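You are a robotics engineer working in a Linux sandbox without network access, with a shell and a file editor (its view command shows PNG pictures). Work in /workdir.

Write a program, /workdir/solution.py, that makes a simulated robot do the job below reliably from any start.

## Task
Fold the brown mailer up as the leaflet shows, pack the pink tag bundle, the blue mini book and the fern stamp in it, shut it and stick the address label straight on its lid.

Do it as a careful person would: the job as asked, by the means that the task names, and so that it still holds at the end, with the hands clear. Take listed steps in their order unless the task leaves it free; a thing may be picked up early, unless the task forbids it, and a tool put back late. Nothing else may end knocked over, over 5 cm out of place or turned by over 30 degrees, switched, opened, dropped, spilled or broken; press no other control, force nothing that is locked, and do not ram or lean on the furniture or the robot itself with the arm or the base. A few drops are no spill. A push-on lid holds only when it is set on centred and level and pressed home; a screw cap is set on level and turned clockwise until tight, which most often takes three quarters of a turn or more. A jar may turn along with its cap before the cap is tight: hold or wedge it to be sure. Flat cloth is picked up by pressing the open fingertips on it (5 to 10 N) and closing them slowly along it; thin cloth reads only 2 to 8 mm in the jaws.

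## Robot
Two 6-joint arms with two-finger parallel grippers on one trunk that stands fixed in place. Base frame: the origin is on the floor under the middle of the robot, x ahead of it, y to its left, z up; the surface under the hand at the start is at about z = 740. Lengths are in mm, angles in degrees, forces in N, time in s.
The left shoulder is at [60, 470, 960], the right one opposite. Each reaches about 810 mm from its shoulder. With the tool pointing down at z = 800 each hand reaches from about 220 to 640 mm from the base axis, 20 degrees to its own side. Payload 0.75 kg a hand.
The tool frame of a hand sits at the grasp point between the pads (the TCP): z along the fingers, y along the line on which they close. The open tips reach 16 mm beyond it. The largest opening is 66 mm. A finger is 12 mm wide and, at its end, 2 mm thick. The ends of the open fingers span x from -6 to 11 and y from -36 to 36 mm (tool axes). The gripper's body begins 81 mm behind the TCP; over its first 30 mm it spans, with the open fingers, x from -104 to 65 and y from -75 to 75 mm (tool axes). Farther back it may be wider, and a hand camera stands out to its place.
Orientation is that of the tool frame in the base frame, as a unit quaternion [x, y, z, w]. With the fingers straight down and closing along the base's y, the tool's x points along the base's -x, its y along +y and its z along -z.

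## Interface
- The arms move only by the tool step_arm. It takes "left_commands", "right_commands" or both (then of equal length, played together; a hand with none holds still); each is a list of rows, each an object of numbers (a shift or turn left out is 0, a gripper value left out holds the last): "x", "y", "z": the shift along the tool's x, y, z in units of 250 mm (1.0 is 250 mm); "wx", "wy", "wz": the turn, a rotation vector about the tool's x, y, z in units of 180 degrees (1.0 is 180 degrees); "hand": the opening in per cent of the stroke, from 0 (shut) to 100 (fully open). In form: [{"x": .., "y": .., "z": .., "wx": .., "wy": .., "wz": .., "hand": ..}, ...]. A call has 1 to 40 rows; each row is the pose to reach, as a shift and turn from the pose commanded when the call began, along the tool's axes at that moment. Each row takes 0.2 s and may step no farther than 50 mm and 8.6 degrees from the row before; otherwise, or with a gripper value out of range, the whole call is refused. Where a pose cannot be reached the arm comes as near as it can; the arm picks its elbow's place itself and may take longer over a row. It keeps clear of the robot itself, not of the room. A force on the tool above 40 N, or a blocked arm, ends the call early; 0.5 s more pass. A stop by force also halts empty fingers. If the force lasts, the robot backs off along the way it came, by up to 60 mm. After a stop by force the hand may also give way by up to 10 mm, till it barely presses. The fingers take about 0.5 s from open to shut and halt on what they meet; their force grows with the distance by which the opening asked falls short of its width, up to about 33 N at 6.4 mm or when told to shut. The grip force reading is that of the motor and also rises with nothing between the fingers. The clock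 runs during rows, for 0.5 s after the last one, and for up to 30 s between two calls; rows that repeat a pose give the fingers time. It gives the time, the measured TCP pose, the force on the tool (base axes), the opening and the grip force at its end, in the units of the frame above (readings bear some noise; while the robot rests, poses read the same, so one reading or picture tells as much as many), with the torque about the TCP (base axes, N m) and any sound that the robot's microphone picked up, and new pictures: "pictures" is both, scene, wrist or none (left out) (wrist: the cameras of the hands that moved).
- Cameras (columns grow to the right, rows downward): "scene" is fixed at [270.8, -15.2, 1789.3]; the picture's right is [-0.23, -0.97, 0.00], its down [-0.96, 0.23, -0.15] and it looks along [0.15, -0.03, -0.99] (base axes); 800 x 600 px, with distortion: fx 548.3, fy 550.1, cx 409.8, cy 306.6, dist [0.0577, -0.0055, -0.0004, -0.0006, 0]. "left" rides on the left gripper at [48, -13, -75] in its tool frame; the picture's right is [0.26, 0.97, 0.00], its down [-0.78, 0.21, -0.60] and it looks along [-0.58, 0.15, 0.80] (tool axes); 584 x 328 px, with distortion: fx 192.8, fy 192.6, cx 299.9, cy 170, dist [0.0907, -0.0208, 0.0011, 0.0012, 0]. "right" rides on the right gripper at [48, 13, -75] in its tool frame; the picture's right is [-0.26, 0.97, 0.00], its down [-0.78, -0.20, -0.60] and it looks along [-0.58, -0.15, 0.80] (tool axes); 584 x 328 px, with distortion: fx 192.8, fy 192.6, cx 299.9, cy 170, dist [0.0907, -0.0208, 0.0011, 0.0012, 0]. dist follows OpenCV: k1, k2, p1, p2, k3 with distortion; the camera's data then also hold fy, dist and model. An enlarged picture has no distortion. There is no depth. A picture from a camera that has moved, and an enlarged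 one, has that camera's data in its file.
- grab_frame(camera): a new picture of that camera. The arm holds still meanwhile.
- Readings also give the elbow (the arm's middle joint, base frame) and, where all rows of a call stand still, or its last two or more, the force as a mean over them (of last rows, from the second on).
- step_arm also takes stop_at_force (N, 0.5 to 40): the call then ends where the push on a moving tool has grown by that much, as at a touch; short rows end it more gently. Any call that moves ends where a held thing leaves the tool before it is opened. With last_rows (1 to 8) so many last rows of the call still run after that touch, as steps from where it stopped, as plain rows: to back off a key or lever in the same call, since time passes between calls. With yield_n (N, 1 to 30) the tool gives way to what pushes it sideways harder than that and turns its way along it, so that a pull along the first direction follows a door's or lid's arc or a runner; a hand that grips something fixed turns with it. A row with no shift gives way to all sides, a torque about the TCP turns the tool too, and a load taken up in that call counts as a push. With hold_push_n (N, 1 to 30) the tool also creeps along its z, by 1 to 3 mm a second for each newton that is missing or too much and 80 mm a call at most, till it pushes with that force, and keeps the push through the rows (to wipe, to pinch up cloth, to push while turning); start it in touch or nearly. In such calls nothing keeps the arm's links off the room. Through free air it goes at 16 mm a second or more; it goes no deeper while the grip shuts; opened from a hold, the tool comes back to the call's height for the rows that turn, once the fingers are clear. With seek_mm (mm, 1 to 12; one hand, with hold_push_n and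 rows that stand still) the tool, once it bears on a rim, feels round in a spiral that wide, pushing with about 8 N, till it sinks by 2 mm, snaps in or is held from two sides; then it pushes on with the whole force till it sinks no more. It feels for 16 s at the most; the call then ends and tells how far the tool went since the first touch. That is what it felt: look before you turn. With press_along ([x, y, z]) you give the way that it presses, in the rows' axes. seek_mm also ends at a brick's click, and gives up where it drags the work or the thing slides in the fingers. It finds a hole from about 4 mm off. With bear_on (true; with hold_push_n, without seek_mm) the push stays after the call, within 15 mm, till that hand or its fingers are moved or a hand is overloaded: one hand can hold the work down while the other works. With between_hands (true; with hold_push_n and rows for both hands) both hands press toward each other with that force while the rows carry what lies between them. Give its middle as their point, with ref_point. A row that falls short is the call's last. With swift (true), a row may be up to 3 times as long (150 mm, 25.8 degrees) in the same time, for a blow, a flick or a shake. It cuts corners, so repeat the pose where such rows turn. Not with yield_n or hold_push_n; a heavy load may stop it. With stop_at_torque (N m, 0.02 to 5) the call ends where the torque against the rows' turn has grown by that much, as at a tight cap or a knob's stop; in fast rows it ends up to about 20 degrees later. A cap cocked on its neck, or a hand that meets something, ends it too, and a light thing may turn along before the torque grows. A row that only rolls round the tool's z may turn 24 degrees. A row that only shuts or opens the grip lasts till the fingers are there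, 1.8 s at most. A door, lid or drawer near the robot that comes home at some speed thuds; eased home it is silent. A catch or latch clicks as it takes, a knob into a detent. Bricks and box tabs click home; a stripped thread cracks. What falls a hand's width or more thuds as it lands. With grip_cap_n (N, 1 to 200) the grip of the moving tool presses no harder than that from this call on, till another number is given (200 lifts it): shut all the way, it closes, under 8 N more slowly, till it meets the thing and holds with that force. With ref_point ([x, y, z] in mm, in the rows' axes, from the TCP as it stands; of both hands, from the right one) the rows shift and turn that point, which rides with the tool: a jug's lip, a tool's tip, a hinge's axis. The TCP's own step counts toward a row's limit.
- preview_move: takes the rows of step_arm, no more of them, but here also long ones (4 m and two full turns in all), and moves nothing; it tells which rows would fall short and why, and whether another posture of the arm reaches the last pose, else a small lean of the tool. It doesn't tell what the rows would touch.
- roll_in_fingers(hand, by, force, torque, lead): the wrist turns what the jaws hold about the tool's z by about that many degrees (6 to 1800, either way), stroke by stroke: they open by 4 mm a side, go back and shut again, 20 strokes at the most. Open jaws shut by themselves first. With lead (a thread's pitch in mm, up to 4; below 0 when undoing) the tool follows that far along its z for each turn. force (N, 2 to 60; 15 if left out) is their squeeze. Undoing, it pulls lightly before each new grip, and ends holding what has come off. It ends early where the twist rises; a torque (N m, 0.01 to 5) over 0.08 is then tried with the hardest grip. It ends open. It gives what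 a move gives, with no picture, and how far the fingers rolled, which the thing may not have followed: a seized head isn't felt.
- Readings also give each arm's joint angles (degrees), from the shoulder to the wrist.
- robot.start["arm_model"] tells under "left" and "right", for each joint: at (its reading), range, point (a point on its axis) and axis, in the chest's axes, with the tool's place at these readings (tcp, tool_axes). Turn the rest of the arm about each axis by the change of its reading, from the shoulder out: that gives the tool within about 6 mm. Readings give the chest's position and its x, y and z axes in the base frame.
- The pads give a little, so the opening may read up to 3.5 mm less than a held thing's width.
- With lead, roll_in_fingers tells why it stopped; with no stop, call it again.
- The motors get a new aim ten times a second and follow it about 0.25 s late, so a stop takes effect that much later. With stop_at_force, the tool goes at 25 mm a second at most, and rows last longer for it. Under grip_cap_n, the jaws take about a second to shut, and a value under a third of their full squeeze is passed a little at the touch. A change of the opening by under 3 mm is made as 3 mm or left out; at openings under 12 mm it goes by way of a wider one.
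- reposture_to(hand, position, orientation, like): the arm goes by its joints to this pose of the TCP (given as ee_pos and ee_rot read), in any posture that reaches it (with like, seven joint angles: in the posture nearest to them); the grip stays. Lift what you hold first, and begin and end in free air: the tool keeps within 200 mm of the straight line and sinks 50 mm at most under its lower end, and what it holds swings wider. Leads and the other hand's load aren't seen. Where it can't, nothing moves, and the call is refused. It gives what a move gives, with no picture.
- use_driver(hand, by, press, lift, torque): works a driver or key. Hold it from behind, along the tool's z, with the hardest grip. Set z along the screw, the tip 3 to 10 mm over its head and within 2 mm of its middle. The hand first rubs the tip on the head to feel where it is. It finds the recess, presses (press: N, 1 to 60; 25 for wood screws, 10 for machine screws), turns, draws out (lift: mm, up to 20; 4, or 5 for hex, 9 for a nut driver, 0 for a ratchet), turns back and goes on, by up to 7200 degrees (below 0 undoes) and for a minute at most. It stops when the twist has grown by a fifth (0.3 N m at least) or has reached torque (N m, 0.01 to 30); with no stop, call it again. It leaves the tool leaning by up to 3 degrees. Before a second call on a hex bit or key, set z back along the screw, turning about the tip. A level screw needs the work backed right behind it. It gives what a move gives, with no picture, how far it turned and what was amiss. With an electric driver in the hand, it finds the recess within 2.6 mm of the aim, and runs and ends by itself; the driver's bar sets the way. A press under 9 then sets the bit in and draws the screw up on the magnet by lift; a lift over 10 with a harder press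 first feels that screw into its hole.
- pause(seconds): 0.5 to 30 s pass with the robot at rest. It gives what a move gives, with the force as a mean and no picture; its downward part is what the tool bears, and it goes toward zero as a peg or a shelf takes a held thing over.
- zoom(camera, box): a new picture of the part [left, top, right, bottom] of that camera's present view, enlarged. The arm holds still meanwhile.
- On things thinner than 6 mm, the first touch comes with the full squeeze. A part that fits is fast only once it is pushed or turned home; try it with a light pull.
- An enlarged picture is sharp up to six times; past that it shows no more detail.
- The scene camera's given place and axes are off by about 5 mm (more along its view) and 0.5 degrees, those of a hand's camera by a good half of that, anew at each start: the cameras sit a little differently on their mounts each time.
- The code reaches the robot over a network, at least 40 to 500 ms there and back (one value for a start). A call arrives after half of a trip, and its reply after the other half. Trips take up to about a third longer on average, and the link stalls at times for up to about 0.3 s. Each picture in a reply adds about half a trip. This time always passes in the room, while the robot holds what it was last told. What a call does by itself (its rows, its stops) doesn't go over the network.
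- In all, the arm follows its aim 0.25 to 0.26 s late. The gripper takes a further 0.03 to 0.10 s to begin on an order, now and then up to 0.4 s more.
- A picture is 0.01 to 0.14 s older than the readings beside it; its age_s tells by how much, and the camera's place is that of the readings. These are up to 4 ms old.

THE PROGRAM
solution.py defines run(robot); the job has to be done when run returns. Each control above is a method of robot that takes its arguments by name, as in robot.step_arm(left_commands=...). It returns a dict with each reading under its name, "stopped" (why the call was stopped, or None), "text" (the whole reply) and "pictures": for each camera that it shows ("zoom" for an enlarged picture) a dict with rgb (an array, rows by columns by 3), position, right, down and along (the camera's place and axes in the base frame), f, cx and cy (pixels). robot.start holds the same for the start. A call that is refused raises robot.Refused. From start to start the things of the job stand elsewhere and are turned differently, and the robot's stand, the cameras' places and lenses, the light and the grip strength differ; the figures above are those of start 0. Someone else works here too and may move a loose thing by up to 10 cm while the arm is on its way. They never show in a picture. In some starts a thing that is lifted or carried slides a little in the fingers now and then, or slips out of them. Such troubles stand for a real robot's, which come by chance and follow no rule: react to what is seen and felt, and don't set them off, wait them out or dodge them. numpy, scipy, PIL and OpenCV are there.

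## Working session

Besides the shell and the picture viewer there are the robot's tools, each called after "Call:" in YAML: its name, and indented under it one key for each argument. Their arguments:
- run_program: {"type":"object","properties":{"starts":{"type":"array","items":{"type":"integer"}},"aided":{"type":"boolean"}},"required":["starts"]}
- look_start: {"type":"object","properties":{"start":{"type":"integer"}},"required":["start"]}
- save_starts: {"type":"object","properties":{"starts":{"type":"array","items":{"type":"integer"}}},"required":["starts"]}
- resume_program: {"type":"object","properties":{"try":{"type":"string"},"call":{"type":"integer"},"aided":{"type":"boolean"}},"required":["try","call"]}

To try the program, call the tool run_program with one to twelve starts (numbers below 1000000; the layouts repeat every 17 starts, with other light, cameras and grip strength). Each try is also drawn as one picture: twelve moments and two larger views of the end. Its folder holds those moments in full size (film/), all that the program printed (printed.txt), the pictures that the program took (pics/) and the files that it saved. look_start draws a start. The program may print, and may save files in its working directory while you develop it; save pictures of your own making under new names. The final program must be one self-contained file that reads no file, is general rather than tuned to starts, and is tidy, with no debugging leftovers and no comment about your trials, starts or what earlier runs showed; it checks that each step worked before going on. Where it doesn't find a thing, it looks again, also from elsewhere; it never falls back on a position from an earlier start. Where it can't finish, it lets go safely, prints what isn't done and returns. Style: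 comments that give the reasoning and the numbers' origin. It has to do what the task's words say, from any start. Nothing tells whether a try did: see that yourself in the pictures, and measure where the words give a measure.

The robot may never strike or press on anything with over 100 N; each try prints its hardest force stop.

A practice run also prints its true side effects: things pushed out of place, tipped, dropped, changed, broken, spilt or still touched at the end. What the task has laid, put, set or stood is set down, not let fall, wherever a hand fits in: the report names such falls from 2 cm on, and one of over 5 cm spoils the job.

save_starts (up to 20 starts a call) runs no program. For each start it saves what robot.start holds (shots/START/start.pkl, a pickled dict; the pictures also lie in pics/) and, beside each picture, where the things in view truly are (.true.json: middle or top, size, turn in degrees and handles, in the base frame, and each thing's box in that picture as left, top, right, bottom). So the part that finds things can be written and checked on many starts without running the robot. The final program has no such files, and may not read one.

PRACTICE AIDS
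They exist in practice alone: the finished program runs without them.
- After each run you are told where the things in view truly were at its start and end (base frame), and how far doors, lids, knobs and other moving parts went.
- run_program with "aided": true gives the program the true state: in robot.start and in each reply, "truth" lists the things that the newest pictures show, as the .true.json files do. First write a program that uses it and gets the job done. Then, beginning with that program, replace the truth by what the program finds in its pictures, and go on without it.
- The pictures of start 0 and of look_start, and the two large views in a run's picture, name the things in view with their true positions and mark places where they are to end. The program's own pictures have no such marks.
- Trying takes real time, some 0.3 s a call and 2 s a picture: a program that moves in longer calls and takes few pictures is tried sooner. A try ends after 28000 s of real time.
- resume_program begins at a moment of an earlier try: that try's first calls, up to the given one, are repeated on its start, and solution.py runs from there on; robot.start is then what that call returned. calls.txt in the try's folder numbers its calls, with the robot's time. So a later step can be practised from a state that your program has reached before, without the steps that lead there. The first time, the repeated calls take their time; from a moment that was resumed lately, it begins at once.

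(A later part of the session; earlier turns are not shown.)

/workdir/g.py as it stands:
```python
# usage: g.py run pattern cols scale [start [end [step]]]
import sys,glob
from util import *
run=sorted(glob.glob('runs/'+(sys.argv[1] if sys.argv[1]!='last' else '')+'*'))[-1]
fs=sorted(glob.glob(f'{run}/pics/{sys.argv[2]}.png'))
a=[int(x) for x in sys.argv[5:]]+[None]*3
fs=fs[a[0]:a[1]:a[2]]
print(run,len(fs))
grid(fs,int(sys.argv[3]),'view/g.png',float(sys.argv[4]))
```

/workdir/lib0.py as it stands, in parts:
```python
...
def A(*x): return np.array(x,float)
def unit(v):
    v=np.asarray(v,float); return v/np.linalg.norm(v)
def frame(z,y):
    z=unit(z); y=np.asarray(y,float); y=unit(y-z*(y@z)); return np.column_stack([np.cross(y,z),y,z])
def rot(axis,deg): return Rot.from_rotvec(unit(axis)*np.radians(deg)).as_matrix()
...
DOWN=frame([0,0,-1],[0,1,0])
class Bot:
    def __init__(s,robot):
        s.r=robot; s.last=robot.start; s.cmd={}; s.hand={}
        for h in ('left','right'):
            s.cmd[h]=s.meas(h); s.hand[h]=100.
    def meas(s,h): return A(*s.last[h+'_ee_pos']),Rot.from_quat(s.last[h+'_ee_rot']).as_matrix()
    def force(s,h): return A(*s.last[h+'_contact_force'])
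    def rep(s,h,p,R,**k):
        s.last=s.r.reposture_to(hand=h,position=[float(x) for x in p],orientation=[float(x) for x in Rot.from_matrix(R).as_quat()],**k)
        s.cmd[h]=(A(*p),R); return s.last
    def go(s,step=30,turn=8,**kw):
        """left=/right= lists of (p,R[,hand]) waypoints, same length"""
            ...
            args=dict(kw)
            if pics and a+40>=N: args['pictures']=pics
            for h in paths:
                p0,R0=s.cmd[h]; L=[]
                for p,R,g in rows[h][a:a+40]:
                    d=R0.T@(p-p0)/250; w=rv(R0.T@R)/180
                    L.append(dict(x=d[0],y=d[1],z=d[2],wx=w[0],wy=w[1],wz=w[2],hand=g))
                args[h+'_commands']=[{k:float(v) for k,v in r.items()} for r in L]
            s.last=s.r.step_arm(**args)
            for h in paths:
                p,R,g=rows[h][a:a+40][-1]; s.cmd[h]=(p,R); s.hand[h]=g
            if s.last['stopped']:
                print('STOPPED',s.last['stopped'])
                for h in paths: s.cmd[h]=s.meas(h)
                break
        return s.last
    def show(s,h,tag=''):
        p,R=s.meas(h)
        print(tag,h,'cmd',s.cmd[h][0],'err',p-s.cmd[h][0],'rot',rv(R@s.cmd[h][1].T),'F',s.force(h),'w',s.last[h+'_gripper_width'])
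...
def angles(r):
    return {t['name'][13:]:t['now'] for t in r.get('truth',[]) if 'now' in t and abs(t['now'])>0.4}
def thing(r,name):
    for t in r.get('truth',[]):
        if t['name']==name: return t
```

View /workdir/view/g.png

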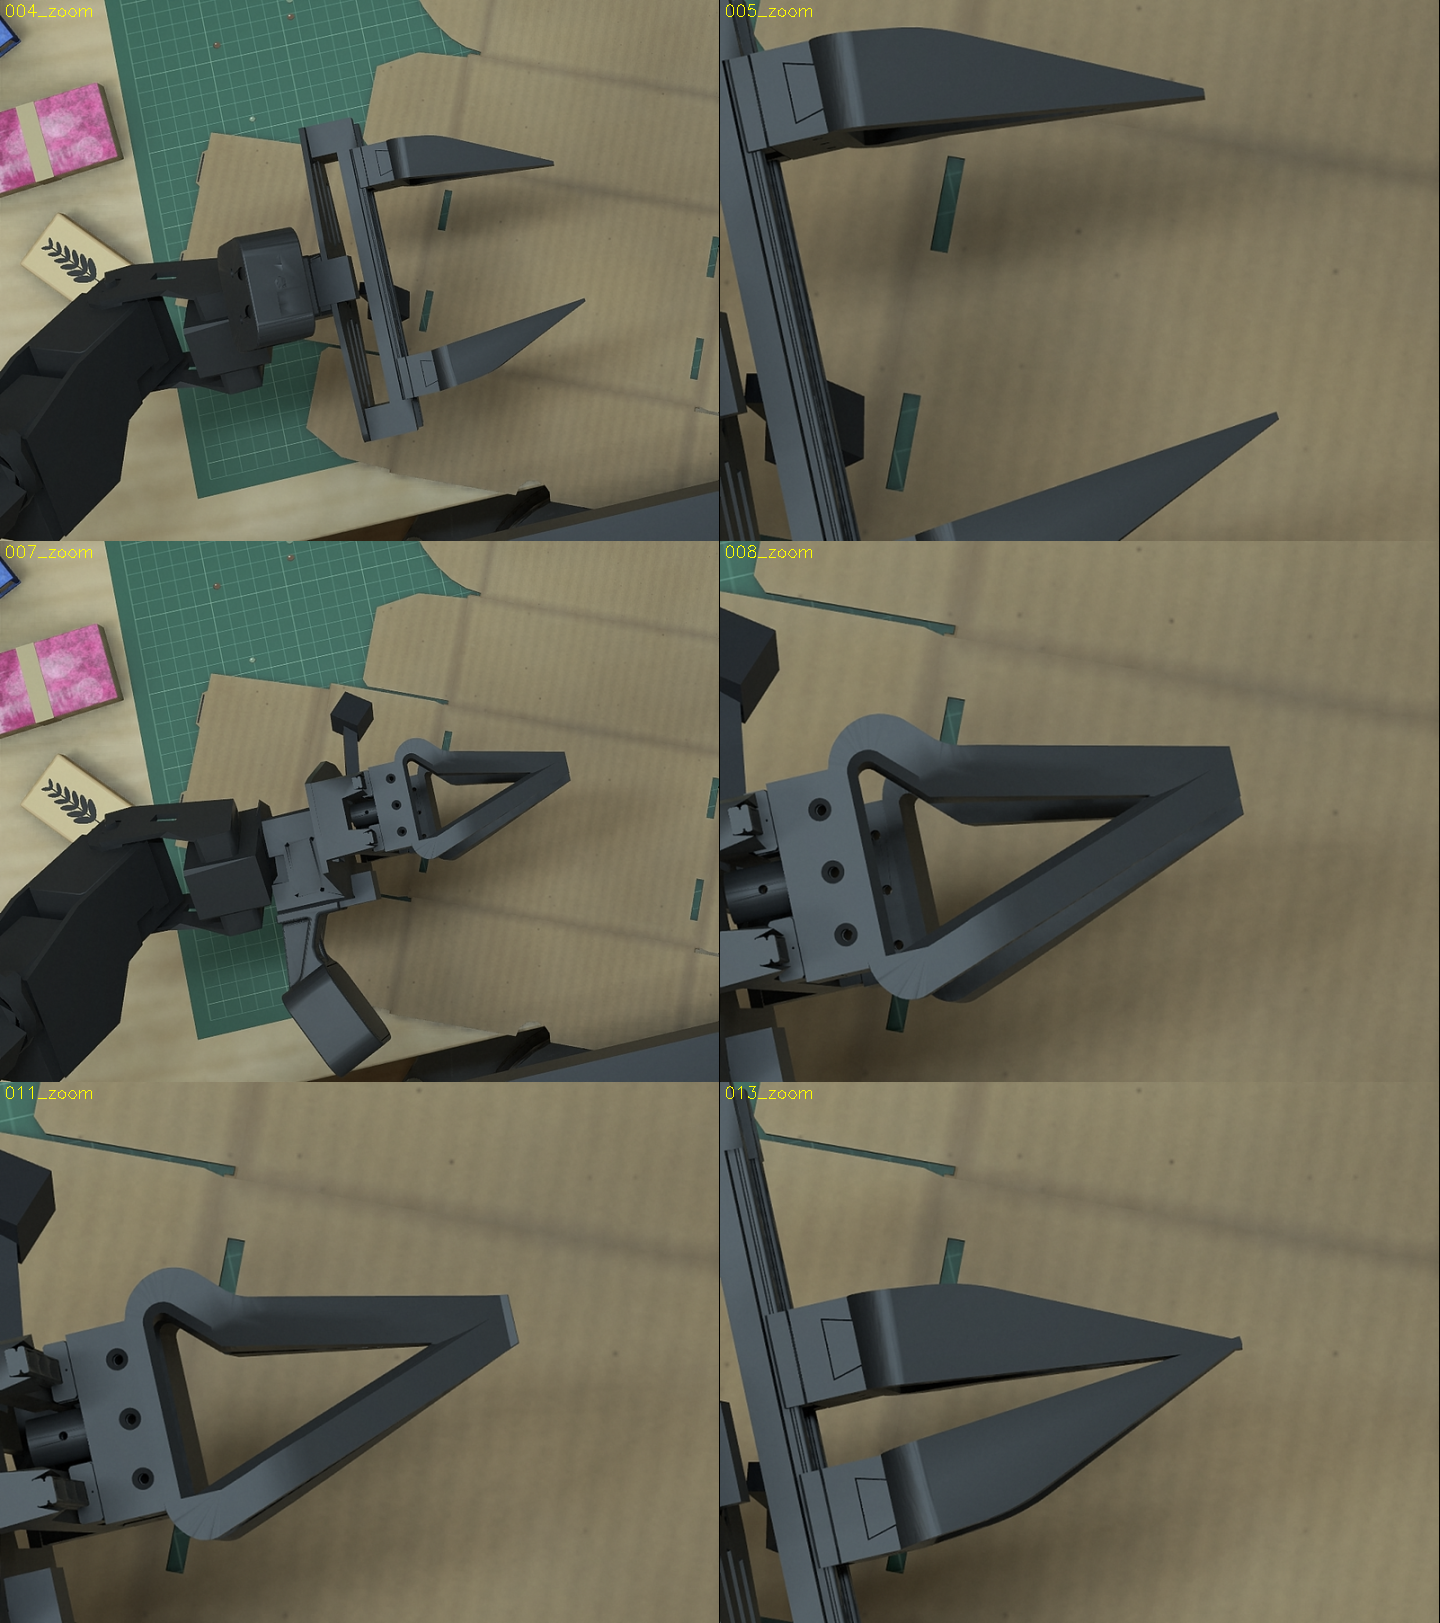

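```bash
cd /workdir
cat >> lib0.py <<'EOF'
def boxframe(r):
    m=thing(r,'brown mailer'); return A(m['centre'][0],m['centre'][1],740),rot([0,0,1],m['yaw']+90)
EOF
cat > e2.py <<'EOF'
def run(robot):
    b=Bot(robot); O,B=boxframe(robot.start); W=lambda u,v,w:O+B@A(u,v,w)
    b.rep('right',W(0,-20,80),B@DOWN)
    b.go(right=[(None,None,0),(W(0,-20,13),None,0),(None,None)]); b.show('right')
    for tilt in (32,50):
        t=np.radians(tilt); R=B@frame([0,-np.cos(t),-np.sin(t)],[0,0,1]); tip=R@A(2,-34,16)
        b.rep('left',W(0,262,50)-tip,R)
        b.go(left=[(W(0,262,2)-tip,R),(None,None)]); b.show('left'); print('tip',B.T@(b.meas('left')[0]+b.meas('left')[1]@A(2,-34,16)-O))
        for v,w in ((252,2),(246,2),(240,2),(234,2),(228,2),(228,12),(228,22),(228,40),(270,40)):
            r=b.go(left=[(W(0,v,w)-tip,R),(None,None)],step=5,pictures='wrist'); b.show('left',(v,w)); print('   tip',B.T@(b.meas('left')[0]+b.meas('left')[1]@A(2,-34,16)-O),angles(r),thing(r,'brown mailer') and thing(r,'brown mailer')['centre'])
    print('\n'*2000)
EOF
cat lib0.py e2.py > solution.py
```

```text
(no output)
```

Call:
run_program:
  starts: [11]
  aided: true

```text
start 11: the program ran to its end; ended at 38 s after 24 calls; force stops 5, the hardest at 51 N; side effects: none; picture: runs/004_start11/film.png
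truly, at the start (base frame, mm): brown mailer middle [289.0, -8.0, 741.0], turned -91.0 degrees; pink tag bundle middle [397.0, 358.0, 748.0], turned -95.0 degrees; brown mailer inside top [293.0, -8.0, 743.0], turned -91.0 degrees; blue mini book middle [518.0, 405.0, 748.0], turned 115.0 degrees; fern stamp middle [317.0, 384.0, 748.0], turned 22.0 degrees; address label middle [415.0, -287.0, 815.0], turned -93.0 degrees; brown mailer left inner wall middle [291.0, 202.0, 741.0], turned to 0.0 degrees (shut 90.0, open 0.0); brown mailer left wall top middle [290.0, 162.0, 741.0], turned to 0.0 degrees (shut 90.0, open 0.0); brown mailer front wall middle [191.0, -7.0, 741.0], turned to 0.0 degrees (shut 90.0, open 0.0); brown mailer back wall middle [387.0, -9.0, 741.0], turned to -0.0 degrees (shut 90.0, open 0.0); brown mailer right outer wall middle [287.0, -138.0, 741.0], turned to 0.0 degrees (shut 90.0, open 0.0); brown mailer left outer wall middle [290.0, 122.0, 741.0], turned to 0.0 degrees (shut 90.0, open 0.0); brown mailer right front ear middle [191.0, -124.0, 741.0], turned to -0.0 degrees (shut 90.0, open 0.0); brown mailer right back ear middle [384.0, -126.0, 741.0], turned to 0.0 degrees (shut 90.0, open 0.0); brown mailer left front ear middle [193.0, 111.0, 741.0], turned to -0.0 degrees (shut 90.0, open 0.0); brown mailer left back ear middle [386.0, 109.0, 741.0], turned to 0.0 degrees (shut 90.0, open 0.0)
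truly, at the end (base frame, mm): brown mailer middle [292.0, -18.0, 742.0], turned -90.0 degrees; pink tag bundle middle [397.0, 358.0, 748.0], turned -95.0 degrees; brown mailer inside top [296.0, -18.0, 743.0], turned -90.0 degrees; blue mini book middle [518.0, 405.0, 748.0], turned 115.0 degrees; fern stamp middle [317.0, 384.0, 748.0], turned 22.0 degrees; address label middle [415.0, -287.0, 815.0], turned -93.0 degrees; brown mailer left inner wall middle [293.0, 191.0, 742.0], turned to -0.1 degrees (shut 90.0, open 0.0); brown mailer front wall middle [194.0, -18.0, 742.0], turned to 0.0 degrees (shut 90.0, open 0.0); brown mailer back wall middle [390.0, -19.0, 742.0], turned to -0.0 degrees (shut 90.0, open 0.0); brown mailer left wall top middle [293.0, 152.0, 742.0], turned to -0.2 degrees (shut 90.0, open 0.0); brown mailer right outer wall middle [291.0, -148.0, 742.0], turned to -0.0 degrees (shut 90.0, open 0.0); brown mailer right front ear middle [194.0, -135.0, 742.0], turned to 0.0 degrees (shut 90.0, open 0.0); brown mailer right back ear middle [388.0, -136.0, 742.0], turned to 0.0 degrees (shut 90.0, open 0.0); brown mailer left outer wall middle [293.0, 112.0, 742.0], turned to 0.1 degrees (shut 90.0, open 0.0); brown mailer right wall top middle [291.0, -188.0, 742.0], turned to 0.0 degrees (shut 90.0, open 0.0); brown mailer left front ear middle [196.0, 100.0, 742.0], turned to 0.0 degrees (shut 90.0, open 0.0)
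truly, parts that move: brown mailer left inner wall turns from 90 (shut) to 0 (open) degrees: 0 at the start, -0.1 to 11.1 on the way, -0.1 at the end; brown mailer left wall top turns from 90 (shut) to 0 (open) degrees: 0 at the start, -0.2 to 10.6 on the way, -0.2 at the end; brown mailer front wall turns from 90 (shut) to 0 (open) degrees: 0 at the start, 0 to 0 on the way, 0 at the end; brown mailer back wall turns from 90 (shut) to 0 (open) degrees: -0 at the start, -0 to -0 on the way, -0 at the end; brown mailer right outer wall turns from 90 (shut) to 0 (open) degrees: 0 at the start, 0 to 0 on the way, -0 at the end; brown mailer left outer wall turns from 90 (shut) to 0 (open) degrees: 0 at the start, 0 to 0.6 on the way, 0.1 at the end; brown mailer right front ear turns from 90 (shut) to 0 (open) degrees: -0 at the start, -0 to -0 on the way, 0 at the end; brown mailer right back ear turns from 90 (shut) to 0 (open) degrees: 0 at the start, 0 to 0 on the way, 0 at the end
 ] {} [292.0, -18.0, 742.0]
(228, 22) left cmd [290.7 204.2 796.1] err [-1.1  3.5 -5. ] rot [0.3 0.6 0. ] F [ 0.2  0.8 -3.8] w 66.1
   tip [ -1.5 231.6  17. ] {} [292.0, -18.0, 742.0]
(228, 40) left cmd [290.7 204.2 814.1] err [-0.6  3.3 -5.4] rot [0.4 0.6 0.2] F [ 2.2  0.  -3.5] w 66.1
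   tip [ -1.  231.5  34.7] {} [292.0, -18.0, 742.0]
(270, 40) left cmd [291.4 246.2 814.1] err [-1.1 -2.  -2.8] rot [-0.1  0.4 -0.1] F [ 3.7 -2.3 -5. ] w 66.1
   tip [ -1.3 267.9  37.1] {} [292.0, -18.0, 742.0]
```

```bash
cd /workdir && cat > p.sh <<'EOF'
d=$(ls -d runs/${1}* | tail -1); echo $d; grep -v '^$' $d/printed.txt | cut -c1-${2:-260}
EOF
sh p.sh; python3 g.py last '*left' 3 0.8 2 11
```

```text
runs/004_start11
 right cmd [288.7 -28.  753. ] err [-3.7 -0.9  6.8] rot [-0.5  0.3  0.5] F [-4.7 -8.6 20. ] w 0.0
 left cmd [291.5 249.5 779.3] err [-0.9  2.1  0.8] rot [-0.1  0.6  0.3] F [-2.2  5.6 12.1] w 65.2
tip [ -1.4 263.9   2.8]
(252, 2) left cmd [291.3 239.5 779.3] err [ 1.1 10.8  0.9] rot [-0.1  0.7  1.1] F [-4.7 19.2 19.5] w 64.7
   tip [  0.3 262.7   2.9] {} [289.0, -7.0, 741.0]
(246, 2) left cmd [291.2 233.5 779.3] err [ 3.3 13.9  0.8] rot [-0.1  0.9  2.1] F [-6.6 21.8 22.1] w 64.7
   tip [  2.3 259.9   2.8] {} [289.0, -7.0, 741.0]
(240, 2) left cmd [291.1 227.6 779.3] err [ 5.9 14.9  0.6] rot [-0.   0.6  2.4] F [-6.1 20.8 21.4] w 64.7
   tip [  5.  255.1   2.6] {} [289.0, -7.0, 741.0]
(234, 2) left cmd [291.  221.6 779.3] err [10.1 15.7  1. ] rot [-0.   0.5  3.2] F [-2.6 19.4 17.4] w 65.0
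   tip [  9.3 250.    3. ] {} [290.0, -9.0, 741.0]
(228, 2) left cmd [290.9 215.6 779.3] err [12.  17.1  1. ] rot [-0.1  0.3  3.4] F [-3.2 21.8 19.5] w 65.0
   tip [ 11.2 245.4   3. ] {} [291.0, -14.0, 741.0]
(228, 12) left cmd [290.9 215.6 789.3] err [10.6 16.1 -8.6] rot [1.1 0.8 3.2] F [ 2.7 13.5 -2.3] w 66.1
   tip [  9.5 245.1   3.5] {} [291.0, -14.0, 741.0]
(228, 22) left cmd [290.9 215.6 799.3] err [  8.9  15.3 -10.3] rot [1.4 1.1 2.7] F [ 3.3 13.3 -5. ] w 66.1
   tip [  7.7 244.5  11.8] {'left inner wall': 3.0, 'left wall top': 2.6} [291.0, -14.0, 741.0]
(228, 40) left cmd [290.9 215.6 817.3] err [ 8.4 10.3 -7.6] rot [0.8 0.6 2.1] F [ 4.7  8.3 -2. ] w 66.1
   tip [  7.6 239.1  32.4] {'left inner wall': 11.1, 'left wall top': 10.6} [291.0, -14.0, 741.0]
(270, 40) left cmd [291.6 257.5 817.3] err [-2.8 -0.3 -6. ] rot [ 0.4  1.  -0.3] F [ 2.7 -1.6 -3.1] w 66.1
   tip [ -3.4 269.8  34. ] {'left outer wall': 0.6} [291.0, -14.0, 741.0]
 left cmd [291.3 238.2 776.1] err [-4.   4.8  1. ] rot [ 0.   0.7 -0.1] F [-7.3 14.  26.9] w 65.0
tip [ -4.5 266.7   3. ]
STOPPED stopped in row 4 (left hand): the force on the tool passed its limit at 51 N (the readings are from after the stop); the commanded pose is now the measured one
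(252, 2) left cmd [287.5 242.6 777.6] err [0. 0. 0.] rot [0. 0. 0.] F [-0.2  1.4  4.9] w 65.5
   tip [ -4.7 266.3   3.5] {} [291.0, -13.0, 741.0]
STOPPED stopped in row 5 (left hand): the force on the tool passed its limit at 51 N (the readings are from after the stop); the commanded pose is now the measured one
(246, 2) left cmd [287.6 241.9 777.6] err [0. 0. 0.] rot [0. 0. 0.] F [0.4 0.4 2.5] w 65.8
   tip [ -4.8 265.8   3.5] {} [291.0, -13.0, 741.0]
STOPPED stopped in row 6 (left hand): the force on the tool passed its limit at 46 N (the readings are from after the stop); the commanded pose is now the measured one
(240, 2) left cmd [288.  241.4 777.5] err [0. 0. 0.] rot [0. 0. 0.] F [-1.1  0.9  3.7] w 65.8
   tip [ -4.8 265.5   3.5] {} [291.0, -13.0, 741.0]
STOPPED stopped in row 5 (left hand): the force on the tool passed its limit at 48 N (the readings are from after the stop); the commanded pose is now the measured one
(234, 2) left cmd [289.4 240.3 777.4] err [0. 0. 0.] rot [0. 0. 0.] F [-0.5  0.3  1.9] w 65.8
   tip [ -3.5 264.5   3.5] {} [291.0, -13.0, 741.0]
STOPPED stopped in row 9 (left hand): the force on the tool passed its limit at 47 N (the readings are from after the stop); the commanded pose is now the measured one
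(228, 2) left cmd [289.6 225.3 777.2] err [0. 0. 0.] rot [0. 0. 0.] F [-0.9  0.8  4.1] w 65.8
   tip [ -2.9 249.6   3.3] {} [291.0, -13.0, 741.0]
(228, 12) left cmd [290.7 204.2 786.1] err [-1.9  3.9 -4.1] rot [0.4 0.8 0.3] F [-1.3  2.2 -4.6] w 66.1
   tip [ -2.6 232.1   8. ] {} [292.0, -18.0, 742.0]
(228, 22) left cmd [290.7 204.2 796.1] err [-1.1  3.5 -5. ] rot [0.3 0.6 0. ] F [ 0.2  0.8 -3.8] w 66.1
   tip [ -1.5 231.6  17. ] {} [292.0, -18.0, 742.0]
(228, 40) left cmd [290.7 204.2 814.1] err [-0.6  3.3 -5.4] rot [0.4 0.6 0.2] F [ 2.2  0.  -3.5] w 66.1
   tip [ -1.  231.5  34.7] {} [292.0, -18.0, 742.0]
(270, 40) left cmd [291.4 246.2 814.1] err [-1.1 -2.  -2.8] rot [-0.1  0.4 -0.1] F [ 3.7 -2.3 -5. ] w 66.1
   tip [ -1.3 267.9  37.1] {} [292.0, -18.0, 742.0]
runs/004_start11 9
```

View /workdir/view/g.png

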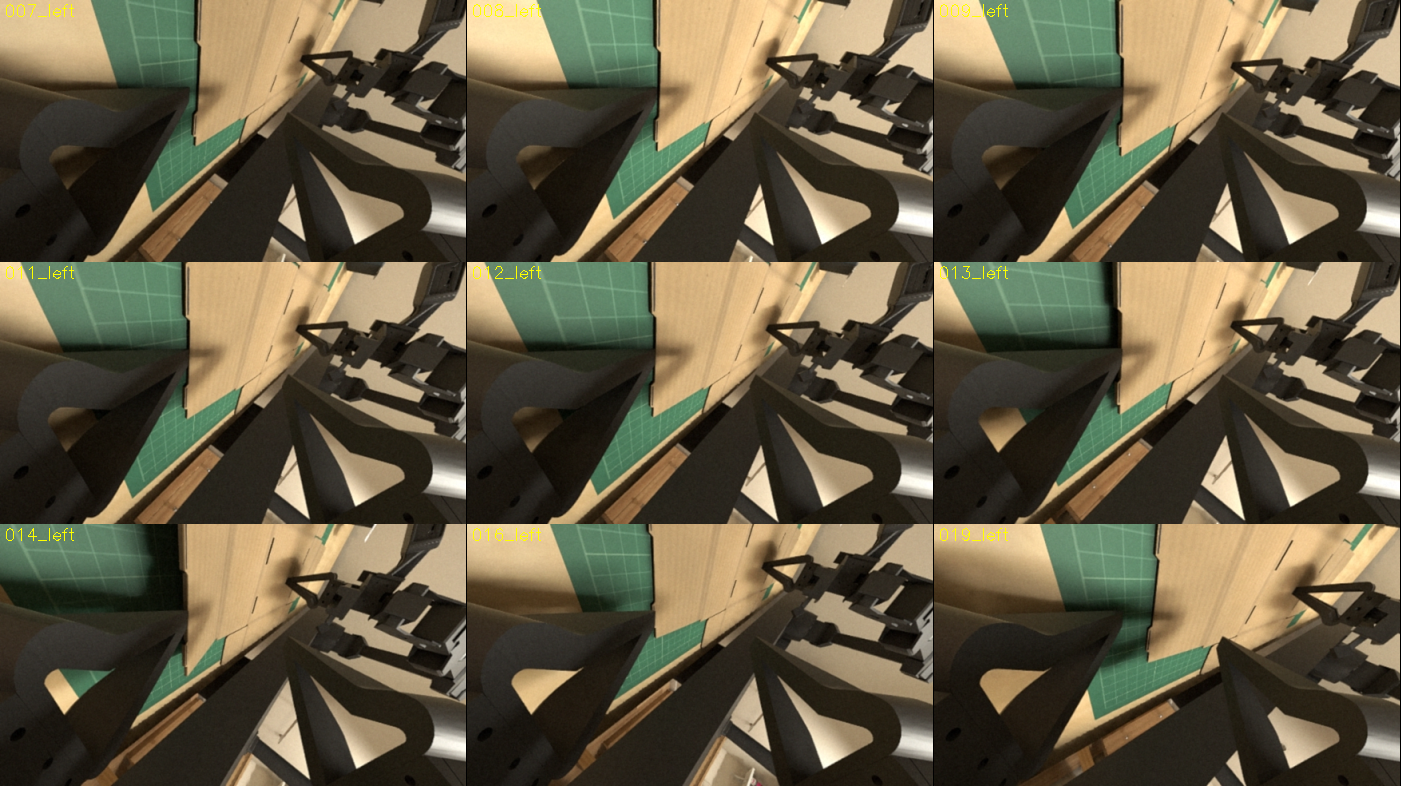

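```bash
cd /workdir
cat >> lib0.py <<'EOF'
def tipof(b,h,t=A(2,0,16)):
    p,R=b.meas(h); return p+R@t
def look(b,cam='left'):
    r=b.r.grab_frame(camera=cam); return r
EOF
cat > e3.py <<'EOF'
def run(robot):
    b=Bot(robot); O,B=boxframe(robot.start); W=lambda u,v,w:O+B@A(u,v,w)
    b.rep('right',W(95,-20,80),B@DOWN)
    b.go(right=[(None,None,0),(W(95,-20,16),None,0),(None,None)]); b.show('right')
    t=np.radians(58); R=B@frame([0,-np.cos(t),-np.sin(t)],[0,-1,0]); tip=R@A(2,0,16)
    def st(tag,r):
        print(tag,'tip',B.T@(tipof(b,'left')-O),'F',B.T@b.force('left'),angles(r),thing(r,'brown mailer') and thing(r,'brown mailer')['centre'])
    b.rep('left',W(95,155,50)-tip,R)
    r=b.go(left=[(None,None,0),(W(95,153,14)-tip,R),(None,None)]); st('hover',r)
    r=b.go(left=[(W(95,153,4)-tip,R),(None,None)],pictures='wrist'); st('down',r)
    r=b.go(left=[(W(95,138,6)-tip,R),(None,None)],step=5,pictures='wrist'); st('pre',r)
    arc=lambda a,rad:(W(95,89.7+rad*np.cos(np.radians(a)),6+rad*np.sin(np.radians(a)))-tip,R)
    r=b.go(left=[arc(a,47) for a in range(5,31,5)],pictures='wrist'); st('30',r)
    r=b.go(left=[arc(a,47) for a in range(35,56,5)],pictures='wrist'); st('55',r)
    r=b.go(left=[arc(55,75),(W(95,165,30)-tip,R)],pictures='wrist'); st('off',r)
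    for v in (120,100,85,70,55):
        r=b.go(left=[(W(95,150,20)-tip,R),(W(95,v+15,24)-tip,R),(W(95,v,30)-tip,R)],step=8,pictures='wrist'); st(('push',v),r)
        r=b.go(left=[(W(95,150,30)-tip,R)],step=15,pictures='wrist'); st('off',r)
    robot.pause(seconds=10); st('10s',look(b))
    robot.pause(seconds=30); st('40s',look(b))
    print('\n'*2000)
EOF
cat lib0.py e3.py > solution.py
```

```text
(no output)
```

Call:
run_program:
  starts: [11]
  aided: true

```text
start 11: the program ran to its end; ended at 79 s after 23 calls; force stops 0; side effects: parcel back is still touched; picture: runs/005_start11/film.png
truly, at the start (base frame, mm): brown mailer middle [289.0, -8.0, 741.0], turned -91.0 degrees; pink tag bundle middle [397.0, 358.0, 748.0], turned -95.0 degrees; brown mailer inside top [293.0, -8.0, 743.0], turned -91.0 degrees; blue mini book middle [518.0, 405.0, 748.0], turned 115.0 degrees; fern stamp middle [317.0, 384.0, 748.0], turned 22.0 degrees; address label middle [415.0, -287.0, 815.0], turned -93.0 degrees; brown mailer left inner wall middle [291.0, 202.0, 741.0], turned to 0.0 degrees (shut 90.0, open 0.0); brown mailer left wall top middle [290.0, 162.0, 741.0], turned to 0.0 degrees (shut 90.0, open 0.0); brown mailer front wall middle [191.0, -7.0, 741.0], turned to 0.0 degrees (shut 90.0, open 0.0); brown mailer back wall middle [387.0, -9.0, 741.0], turned to -0.0 degrees (shut 90.0, open 0.0); brown mailer right outer wall middle [287.0, -138.0, 741.0], turned to 0.0 degrees (shut 90.0, open 0.0); brown mailer left outer wall middle [290.0, 122.0, 741.0], turned to 0.0 degrees (shut 90.0, open 0.0); brown mailer right front ear middle [191.0, -124.0, 741.0], turned to -0.0 degrees (shut 90.0, open 0.0); brown mailer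 right back ear middle [384.0, -126.0, 741.0], turned to 0.0 degrees (shut 90.0, open 0.0); brown mailer left front ear middle [193.0, 111.0, 741.0], turned to -0.0 degrees (shut 90.0, open 0.0); brown mailer left back ear middle [386.0, 109.0, 741.0], turned to 0.0 degrees (shut 90.0, open 0.0)
truly, at the end (base frame, mm): brown mailer middle [293.0, -5.0, 742.0], turned -92.0 degrees; pink tag bundle middle [397.0, 358.0, 748.0], turned -95.0 degrees; brown mailer inside top [297.0, -5.0, 743.0], turned -92.0 degrees; blue mini book middle [518.0, 405.0, 748.0], turned 115.0 degrees; fern stamp middle [317.0, 384.0, 748.0], turned 22.0 degrees; address label middle [415.0, -287.0, 815.0], turned -93.0 degrees; brown mailer back wall middle [391.0, -9.0, 741.0], turned to -0.0 degrees (shut 90.0, open 0.0); brown mailer left back ear middle [394.0, 109.0, 742.0], turned to 0.0 degrees (shut 90.0, open 0.0); brown mailer left wall top middle [300.0, 165.0, 742.0], turned to 0.0 degrees (shut 90.0, open 0.0); brown mailer left inner wall middle [301.0, 204.0, 742.0], turned to -0.0 degrees (shut 90.0, open 0.0); brown mailer left outer wall middle [298.0, 125.0, 742.0], turned to -0.0 degrees (shut 90.0, open 0.0); brown mailer right back ear middle [385.0, -126.0, 742.0], turned to 0.0 degrees (shut 90.0, open 0.0); brown mailer lid middle [487.0, -13.0, 741.0], turned to 0.0 degrees (shut 90.0, open 0.0); brown mailer right lid wing middle [483.0, -122.0, 742.0], turned to 0.0 degrees (shut 90.0, open 0.0); brown mailer left lid wing middle [492.0, 97.0, 742.0], turned to 0.0 degrees (shut 90.0, open 0.0); brown mailer right outer wall middle [288.0, -135.0, 742.0], turned to 0.0 degrees (shut 90.0, open 0.0)
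truly, parts that move: brown mailer left inner wall turns from 90 (shut) to 0 (open) degrees: 0 at the start, 0 to 0 on the way, -0 at the end; brown mailer left wall top turns from 90 (shut) to 0 (open) degrees: 0 at the start, 0 to 0 on the way, 0 at the end; brown mailer front wall turns from 90 (shut) to 0 (open) degrees: 0 at the start, 0 to 0 on the way, 0 at the end; brown mailer back wall turns from 90 (shut) to 0 (open) degrees: -0 at the start, -0 to -0 on the way, -0 at the end; brown mailer right outer wall turns from 90 (shut) to 0 (open) degrees: 0 at the start, 0 to 0 on the way, 0 at the end; brown mailer left outer wall turns from 90 (shut) to 0 (open) degrees: 0 at the start, 0 to 0 on the way, -0 at the end; brown mailer right front ear turns from 90 (shut) to 0 (open) degrees: -0 at the start, -0 to -0 on the way, -0 at the end; brown mailer right back ear turns from 90 (shut) to 0 (open) degrees: 0 at the start, 0 to 0 on the way, 0 at the end
89.2 157.3  12.2] F [ 4.9 -2.6 -4.3] {} [292.0, -6.0, 742.0]
('push', 70) tip [91.3 88.8 16. ] F [-3.3  3.4  3.2] {} [292.0, -6.0, 742.0]
off tip [ 88.  164.    8.9] F [ 3.8 -3.4 -3.8] {} [292.0, -6.0, 742.0]
('push', 55) tip [90.1 79.7 13.5] F [-3.7  4.   1.7] {} [293.0, -6.0, 742.0]
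off tip [ 88.5 169.    6.7] F [ 3.6 -3.7 -4.3] {} [293.0, -5.0, 742.0]
10s tip [ 88.5 169.    6.7] F [ 3.6 -3.7 -4.3] {} [293.0, -5.0, 742.0]
40s tip [ 88.5 169.    6.7] F [ 3.6 -3.7 -4.3] {} [293.0, -5.0, 742.0]
```

```bash
cd /workdir && sh p.sh; python3 g.py last '*left' 4 0.6 1 17
```

```text
runs/005_start11
 right cmd [383.6 -29.7 756. ] err [-2.8 -1.3  3.5] rot [-0.7  0.5 -0. ] F [-2.3 -2.9 15.1] w 0.0
hover tip [ 91.8 159.    8.9] F [-2.1  1.4  1.8] {} [289.0, -7.0, 742.0]
down tip [ 91.8 159.2   4.4] F [-8.9  9.5 18. ] {} [289.0, -6.0, 742.0]
pre tip [ 94.5 155.7   4.5] F [-14.8  20.3  24. ] {} [289.0, -6.0, 742.0]
30 tip [ 97.4 153.5   7.8] F [ 0.3  8.2 -4.7] {'left back ear': 3.1} [291.0, -6.0, 742.0]
55 tip [ 87.5 124.5  26.3] F [-0.3  0.8 -4.2] {} [292.0, -6.0, 742.0]
off tip [ 92.9 164.8  27.3] F [ 1.3 -0.6  2.1] {} [292.0, -6.0, 742.0]
('push', 120) tip [ 92.  125.8  23.4] F [-4.   4.2  1.9] {} [292.0, -6.0, 742.0]
off tip [ 89.5 151.9  16.3] F [ 5.3 -4.5 -3.9] {} [292.0, -6.0, 742.0]
('push', 100) tip [ 91.6 106.5  22.3] F [-3.9  4.   1.1] {} [292.0, -6.0, 742.0]
off tip [ 89.  151.9  16.4] F [ 4.8 -3.  -3.7] {} [292.0, -6.0, 742.0]
('push', 85) tip [90.7 98.  18.9] F [-2.8  2.9  3.1] {} [292.0, -6.0, 742.0]
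off tip [ 89.2 157.3  12.2] F [ 4.9 -2.6 -4.3] {} [292.0, -6.0, 742.0]
('push', 70) tip [91.3 88.8 16. ] F [-3.3  3.4  3.2] {} [292.0, -6.0, 742.0]
off tip [ 88.  164.    8.9] F [ 3.8 -3.4 -3.8] {} [292.0, -6.0, 742.0]
('push', 55) tip [90.1 79.7 13.5] F [-3.7  4.   1.7] {} [293.0, -6.0, 742.0]
off tip [ 88.5 169.    6.7] F [ 3.6 -3.7 -4.3] {} [293.0, -5.0, 742.0]
10s tip [ 88.5 169.    6.7] F [ 3.6 -3.7 -4.3] {} [293.0, -5.0, 742.0]
40s tip [ 88.5 169.    6.7] F [ 3.6 -3.7 -4.3] {} [293.0, -5.0, 742.0]
runs/005_start11 16
```

View /workdir/view/g.png

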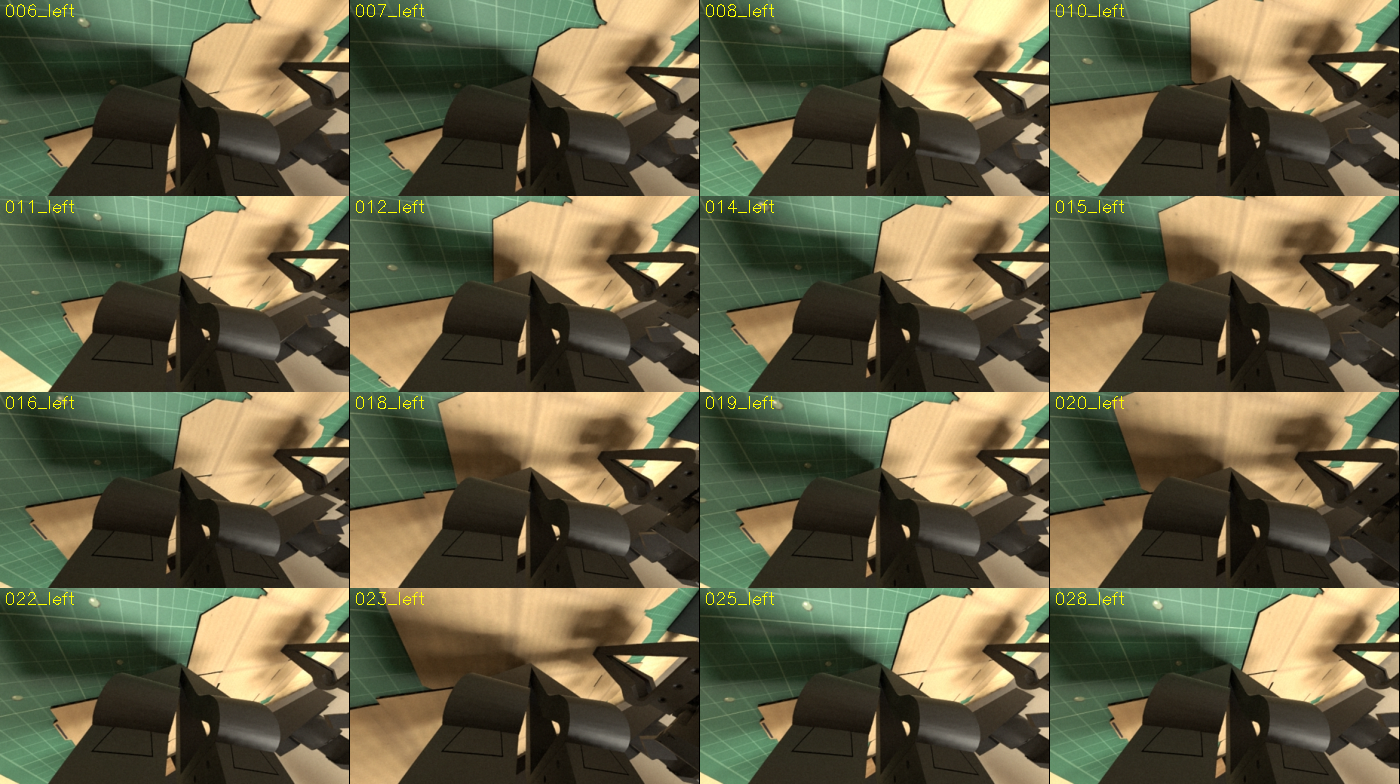

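```bash
cd /workdir && python3 - <<'EOF'
import re
s=open('lib0.py').read()
s=s.replace("""            s.last=s.r.step_arm(**args)
""","""            s.last=s.r.step_arm(**args)
            s.note({h:rows[h][a:a+40] for h in paths},kw)
""")
s=s.replace("""        s.cmd[h]=(A(*p),R); return s.last
""","""        s.cmd[h]=(A(*p),R); s.note({h:[(A(*p),R,s.hand[h])]},{'rep':1}); return s.last
    def note(s,rows,kw):
        LOG.append((rows,dict(kw),{k:v for k,v in s.last.items() if k not in('pictures',)}))
        for l in s.last['text'].split('\\n'):
            if not l.startswith(('t:','left_','right_','chest','left joints','right joints')): print('NOTE',l[:250])
""")
s=s.replace("class Bot:","LOG=[]\ndef savelog(): pickle.dump(LOG,open('log.pkl','wb'))\nclass Bot:")
open('lib0.py','w').write(s)
EOF
cat > e4.py <<'EOF'
def run(robot):
    b=Bot(robot); O,B=boxframe(robot.start); W=lambda u,v,w:O+B@A(u,v,w)
    rng=np.random.default_rng(0)
    b.rep('right',[250,-520,1100],DOWN)
    for h,sg in (('left',1),('right',-1)):
        for k in range(14):
            t=np.radians(rng.uniform(40,90)); az=rng.uniform(-60,30)*sg
            R=rot([0,0,1],az)@frame([0,-sg*np.cos(t),-np.sin(t)],[0,-sg,0]); R=R@rot([0,0,1],rng.choice([0,90,180])*1.0+(180 if sg<0 else 0))
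            P=A(rng.uniform(260,420),sg*rng.uniform(-20,200),rng.uniform(830,900))
            try: b.rep(h,P,R)
            except robot.Refused as e: print('ref',e); continue
            b.go(**{h:[(None,None)]},pictures='wrist')
            for j in range(5):
                d=rng.normal(size=3); d=unit(d)*rng.choice([3,8,20,30]); 
                b.go(**{h:[(P+d,R)]})
        b.rep(h,[250,sg*520,1100],DOWN)
    savelog()
    print('\n'*2000)
EOF
cat lib0.py e4.py > solution.py
```

```text
(no output)
```

Call:
run_program:
  starts: [11,2]

```text
start 11: the program crashed; ended at 0 s after 0 calls; force stops 0; side effects: none; picture: runs/006_start11/film.png
truly, at the start (base frame, mm): brown mailer middle [289.0, -8.0, 741.0], turned -91.0 degrees; pink tag bundle middle [397.0, 358.0, 748.0], turned -95.0 degrees; brown mailer inside top [293.0, -8.0, 743.0], turned -91.0 degrees; blue mini book middle [518.0, 405.0, 748.0], turned 115.0 degrees; fern stamp middle [317.0, 384.0, 748.0], turned 22.0 degrees; address label middle [415.0, -287.0, 815.0], turned -93.0 degrees; brown mailer left inner wall middle [291.0, 202.0, 741.0], turned to 0.0 degrees (shut 90.0, open 0.0); brown mailer left wall top middle [290.0, 162.0, 741.0], turned to 0.0 degrees (shut 90.0, open 0.0); brown mailer front wall middle [191.0, -7.0, 741.0], turned to 0.0 degrees (shut 90.0, open 0.0); brown mailer back wall middle [387.0, -9.0, 741.0], turned to -0.0 degrees (shut 90.0, open 0.0); brown mailer right outer wall middle [287.0, -138.0, 741.0], turned to 0.0 degrees (shut 90.0, open 0.0); brown mailer left outer wall middle [290.0, 122.0, 741.0], turned to 0.0 degrees (shut 90.0, open 0.0); brown mailer right front ear middle [191.0, -124.0, 741.0], turned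 to -0.0 degrees (shut 90.0, open 0.0); brown mailer right back ear middle [384.0, -126.0, 741.0], turned to 0.0 degrees (shut 90.0, open 0.0); brown mailer left front ear middle [193.0, 111.0, 741.0], turned to -0.0 degrees (shut 90.0, open 0.0); brown mailer left back ear middle [386.0, 109.0, 741.0], turned to 0.0 degrees (shut 90.0, open 0.0)
truly, at the end (base frame, mm): brown mailer middle [289.0, -8.0, 741.0], turned -91.0 degrees; pink tag bundle middle [397.0, 358.0, 748.0], turned -95.0 degrees; brown mailer inside top [293.0, -8.0, 743.0], turned -91.0 degrees; blue mini book middle [518.0, 405.0, 748.0], turned 115.0 degrees; fern stamp middle [317.0, 384.0, 748.0], turned 22.0 degrees; address label middle [415.0, -287.0, 815.0], turned -93.0 degrees; brown mailer left inner wall middle [291.0, 202.0, 741.0], turned to 0.0 degrees (shut 90.0, open 0.0); brown mailer left wall top middle [290.0, 162.0, 741.0], turned to 0.0 degrees (shut 90.0, open 0.0); brown mailer front wall middle [191.0, -7.0, 741.0], turned to 0.0 degrees (shut 90.0, open 0.0); brown mailer back wall middle [387.0, -9.0, 741.0], turned to -0.0 degrees (shut 90.0, open 0.0); brown mailer right outer wall middle [287.0, -138.0, 741.0], turned to 0.0 degrees (shut 90.0, open 0.0); brown mailer left outer wall middle [290.0, 122.0, 741.0], turned to 0.0 degrees (shut 90.0, open 0.0); brown mailer right front ear middle [191.0, -124.0, 741.0], turned to -0.0 degrees (shut 90.0, open 0.0); brown mailer right back ear middle [384.0, -126.0, 741.0], turned to 0.0 degrees (shut 90.0, open 0.0); brown mailer left front ear middle [193.0, 111.0, 741.0], turned to -0.0 degrees (shut 90.0, open 0.0); brown mailer left back ear middle [386.0, 109.0, 741.0], turned to 0.0 degrees (shut 90.0, open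 0.0)
truly, parts that move: brown mailer left inner wall turns from 90 (shut) to 0 (open) degrees: 0 at the start, 0 to 0 on the way, 0 at the end; brown mailer left wall top turns from 90 (shut) to 0 (open) degrees: 0 at the start, 0 to 0 on the way, 0 at the end; brown mailer front wall turns from 90 (shut) to 0 (open) degrees: 0 at the start, 0 to 0 on the way, 0 at the end; brown mailer back wall turns from 90 (shut) to 0 (open) degrees: -0 at the start, -0 to -0 on the way, -0 at the end; brown mailer right outer wall turns from 90 (shut) to 0 (open) degrees: 0 at the start, 0 to 0 on the way, 0 at the end; brown mailer left outer wall turns from 90 (shut) to 0 (open) degrees: 0 at the start, 0 to 0 on the way, 0 at the end; brown mailer right front ear turns from 90 (shut) to 0 (open) degrees: -0 at the start, -0 to -0 on the way, -0 at the end; brown mailer right back ear turns from 90 (shut) to 0 (open) degrees: 0 at the start, 0 to 0 on the way, 0 at the end
Traceback (most recent call last):
  File "solution.py", line 86, in run
    b=Bot(robot); O,B=boxframe(robot.start); W=lambda u,v,w:O+B@A(u,v,w)
                      ~~~~~~~~^^^^^^^^^^^^^
  File "solution.py", line 80, in boxframe
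    m=thing(r,'brown mailer'); return A(m['centre'][0],m['centre'][1],740),rot([0,0,1],m['yaw']+90)
                                        ~^^^^^^^^^^
TypeError: 'NoneType' object is not subscriptable

start 2: the program crashed; ended at 0 s after 0 calls; force stops 0; side effects: none; picture: runs/006_start2/film.png
truly, at the start (base frame, mm): brown mailer middle [288.0, 17.0, 741.0], turned -87.0 degrees; pink tag bundle middle [434.0, 333.0, 748.0], turned -90.0 degrees; brown mailer inside top [292.0, 17.0, 743.0], turned -87.0 degrees; blue mini book middle [545.0, 329.0, 748.0], turned 68.0 degrees; fern stamp middle [336.0, 392.0, 748.0], turned -90.0 degrees; address label middle [378.0, -333.0, 815.0], turned -109.0 degrees; brown mailer right outer wall middle [295.0, -113.0, 741.0], turned to 0.0 degrees (shut 90.0, open 0.0); brown mailer front wall middle [191.0, 11.0, 741.0], turned to 0.0 degrees (shut 90.0, open 0.0); brown mailer back wall middle [386.0, 22.0, 741.0], turned to -0.0 degrees (shut 90.0, open 0.0); brown mailer right front ear middle [198.0, -106.0, 741.0], turned to -0.0 degrees (shut 90.0, open 0.0); brown mailer right back ear middle [391.0, -96.0, 741.0], turned to 0.0 degrees (shut 90.0, open 0.0); brown mailer right wall top middle [297.0, -153.0, 741.0], turned to 0.0 degrees (shut 90.0, open 0.0); brown mailer left outer wall middle [281.0, 146.0, 741.0], turned to 0.0 degrees (shut 90.0, open 0.0); brown mailer right inner wall middle [299.0, -192.0, 741.0], turned to 0.0 degrees (shut 90.0, open 0.0); brown mailer left front ear middle [185.0, 129.0, 741.0], turned to -0.0 degrees (shut 90.0, open 0.0); brown mailer left back ear middle [379.0, 139.0, 741.0], turned to 0.0 degrees (shut 90.0, open 0.0)
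truly, at the end (base frame, mm): brown mailer middle [288.0, 17.0, 741.0], turned -87.0 degrees; pink tag bundle middle [434.0, 333.0, 748.0], turned -90.0 degrees; brown mailer inside top [292.0, 17.0, 743.0], turned -87.0 degrees; blue mini book middle [545.0, 329.0, 748.0], turned 68.0 degrees; fern stamp middle [336.0, 392.0, 748.0], turned -90.0 degrees; address label middle [378.0, -333.0, 815.0], turned -109.0 degrees; brown mailer right outer wall middle [295.0, -113.0, 741.0], turned to 0.0 degrees (shut 90.0, open 0.0); brown mailer front wall middle [191.0, 11.0, 741.0], turned to 0.0 degrees (shut 90.0, open 0.0); brown mailer back wall middle [386.0, 22.0, 741.0], turned to -0.0 degrees (shut 90.0, open 0.0); brown mailer right front ear middle [198.0, -106.0, 741.0], turned to -0.0 degrees (shut 90.0, open 0.0); brown mailer right back ear middle [391.0, -96.0, 741.0], turned to 0.0 degrees (shut 90.0, open 0.0); brown mailer right wall top middle [297.0, -153.0, 741.0], turned to 0.0 degrees (shut 90.0, open 0.0); brown mailer left outer wall middle [281.0, 146.0, 741.0], turned to 0.0 degrees (shut 90.0, open 0.0); brown mailer right inner wall middle [299.0, -192.0, 741.0], turned to 0.0 degrees (shut 90.0, open 0.0); brown mailer left front ear middle [185.0, 129.0, 741.0], turned to -0.0 degrees (shut 90.0, open 0.0); brown mailer left back ear middle [379.0, 139.0, 741.0], turned to 0.0 degrees (shut 90.0, open 0.0)
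truly, parts that move: brown mailer right outer wall turns from 90 (shut) to 0 (open) degrees: 0 at the start, 0 to 0 on the way, 0 at the end; brown mailer front wall turns from 90 (shut) to 0 (open) degrees: 0 at the start, 0 to 0 on the way, 0 at the end; brown mailer back wall turns from 90 (shut) to 0 (open) degrees: -0 at the start, -0 to -0 on the way, -0 at the end; brown mailer right front ear turns from 90 (shut) to 0 (open) degrees: -0 at the start, -0 to -0 on the way, -0 at the end; brown mailer right back ear turns from 90 (shut) to 0 (open) degrees: 0 at the start, 0 to 0 on the way, 0 at the end; brown mailer right wall top turns from 90 (shut) to 0 (open) degrees: 0 at the start, 0 to 0 on the way, 0 at the end; brown mailer left outer wall turns from 90 (shut) to 0 (open) degrees: 0 at the start, 0 to 0 on the way, 0 at the end; brown mailer right inner wall turns from 90 (shut) to 0 (open) degrees: 0 at the start, 0 to 0 on the way, 0 at the end
Traceback (most recent call last):
  File "solution.py", line 86, in run
    b=Bot(robot); O,B=boxframe(robot.start); W=lambda u,v,w:O+B@A(u,v,w)
                      ~~~~~~~~^^^^^^^^^^^^^
  File "solution.py", line 80, in boxframe
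    m=thing(r,'brown mailer'); return A(m['centre'][0],m['centre'][1],740),rot([0,0,1],m['yaw']+90)
                                        ~^^^^^^^^^^
TypeError: 'NoneType' object is not subscriptable
```

```bash
cd /workdir && sh p.sh | head -20; ls runs/*
```

```text
runs/006_start2
Traceback (most recent call last):
  File "solution.py", line 86, in run
    b=Bot(robot); O,B=boxframe(robot.start); W=lambda u,v,w:O+B@A(u,v,w)
                      ~~~~~~~~^^^^^^^^^^^^^
  File "solution.py", line 80, in boxframe
    m=thing(r,'brown mailer'); return A(m['centre'][0],m['centre'][1],740),rot([0,0,1],m['yaw']+90)
                                        ~^^^^^^^^^^
TypeError: 'NoneType' object is not subscriptable
runs/002_start0:
calls.txt
film
film.png
pics
printed.txt
solution.py

runs/003_start0:
calls.txt
film
film.png
pics
printed.txt
solution.py

runs/004_start11:
calls.txt
film
film.png
pics
printed.txt
solution.py

runs/005_start11:
calls.txt
film
film.png
pics
printed.txt
solution.py

runs/006_start11:
film
film.png
pics
printed.txt
solution.py

runs/006_start2:
film
film.png
pics
printed.txt
solution.py
```

```bash
cd /workdir && sed -i 's/b=Bot(robot); O,B=boxframe.*/b=Bot(robot)/' e4.py && cat lib0.py e4.py > solution.py
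```

```text
(no output)
```

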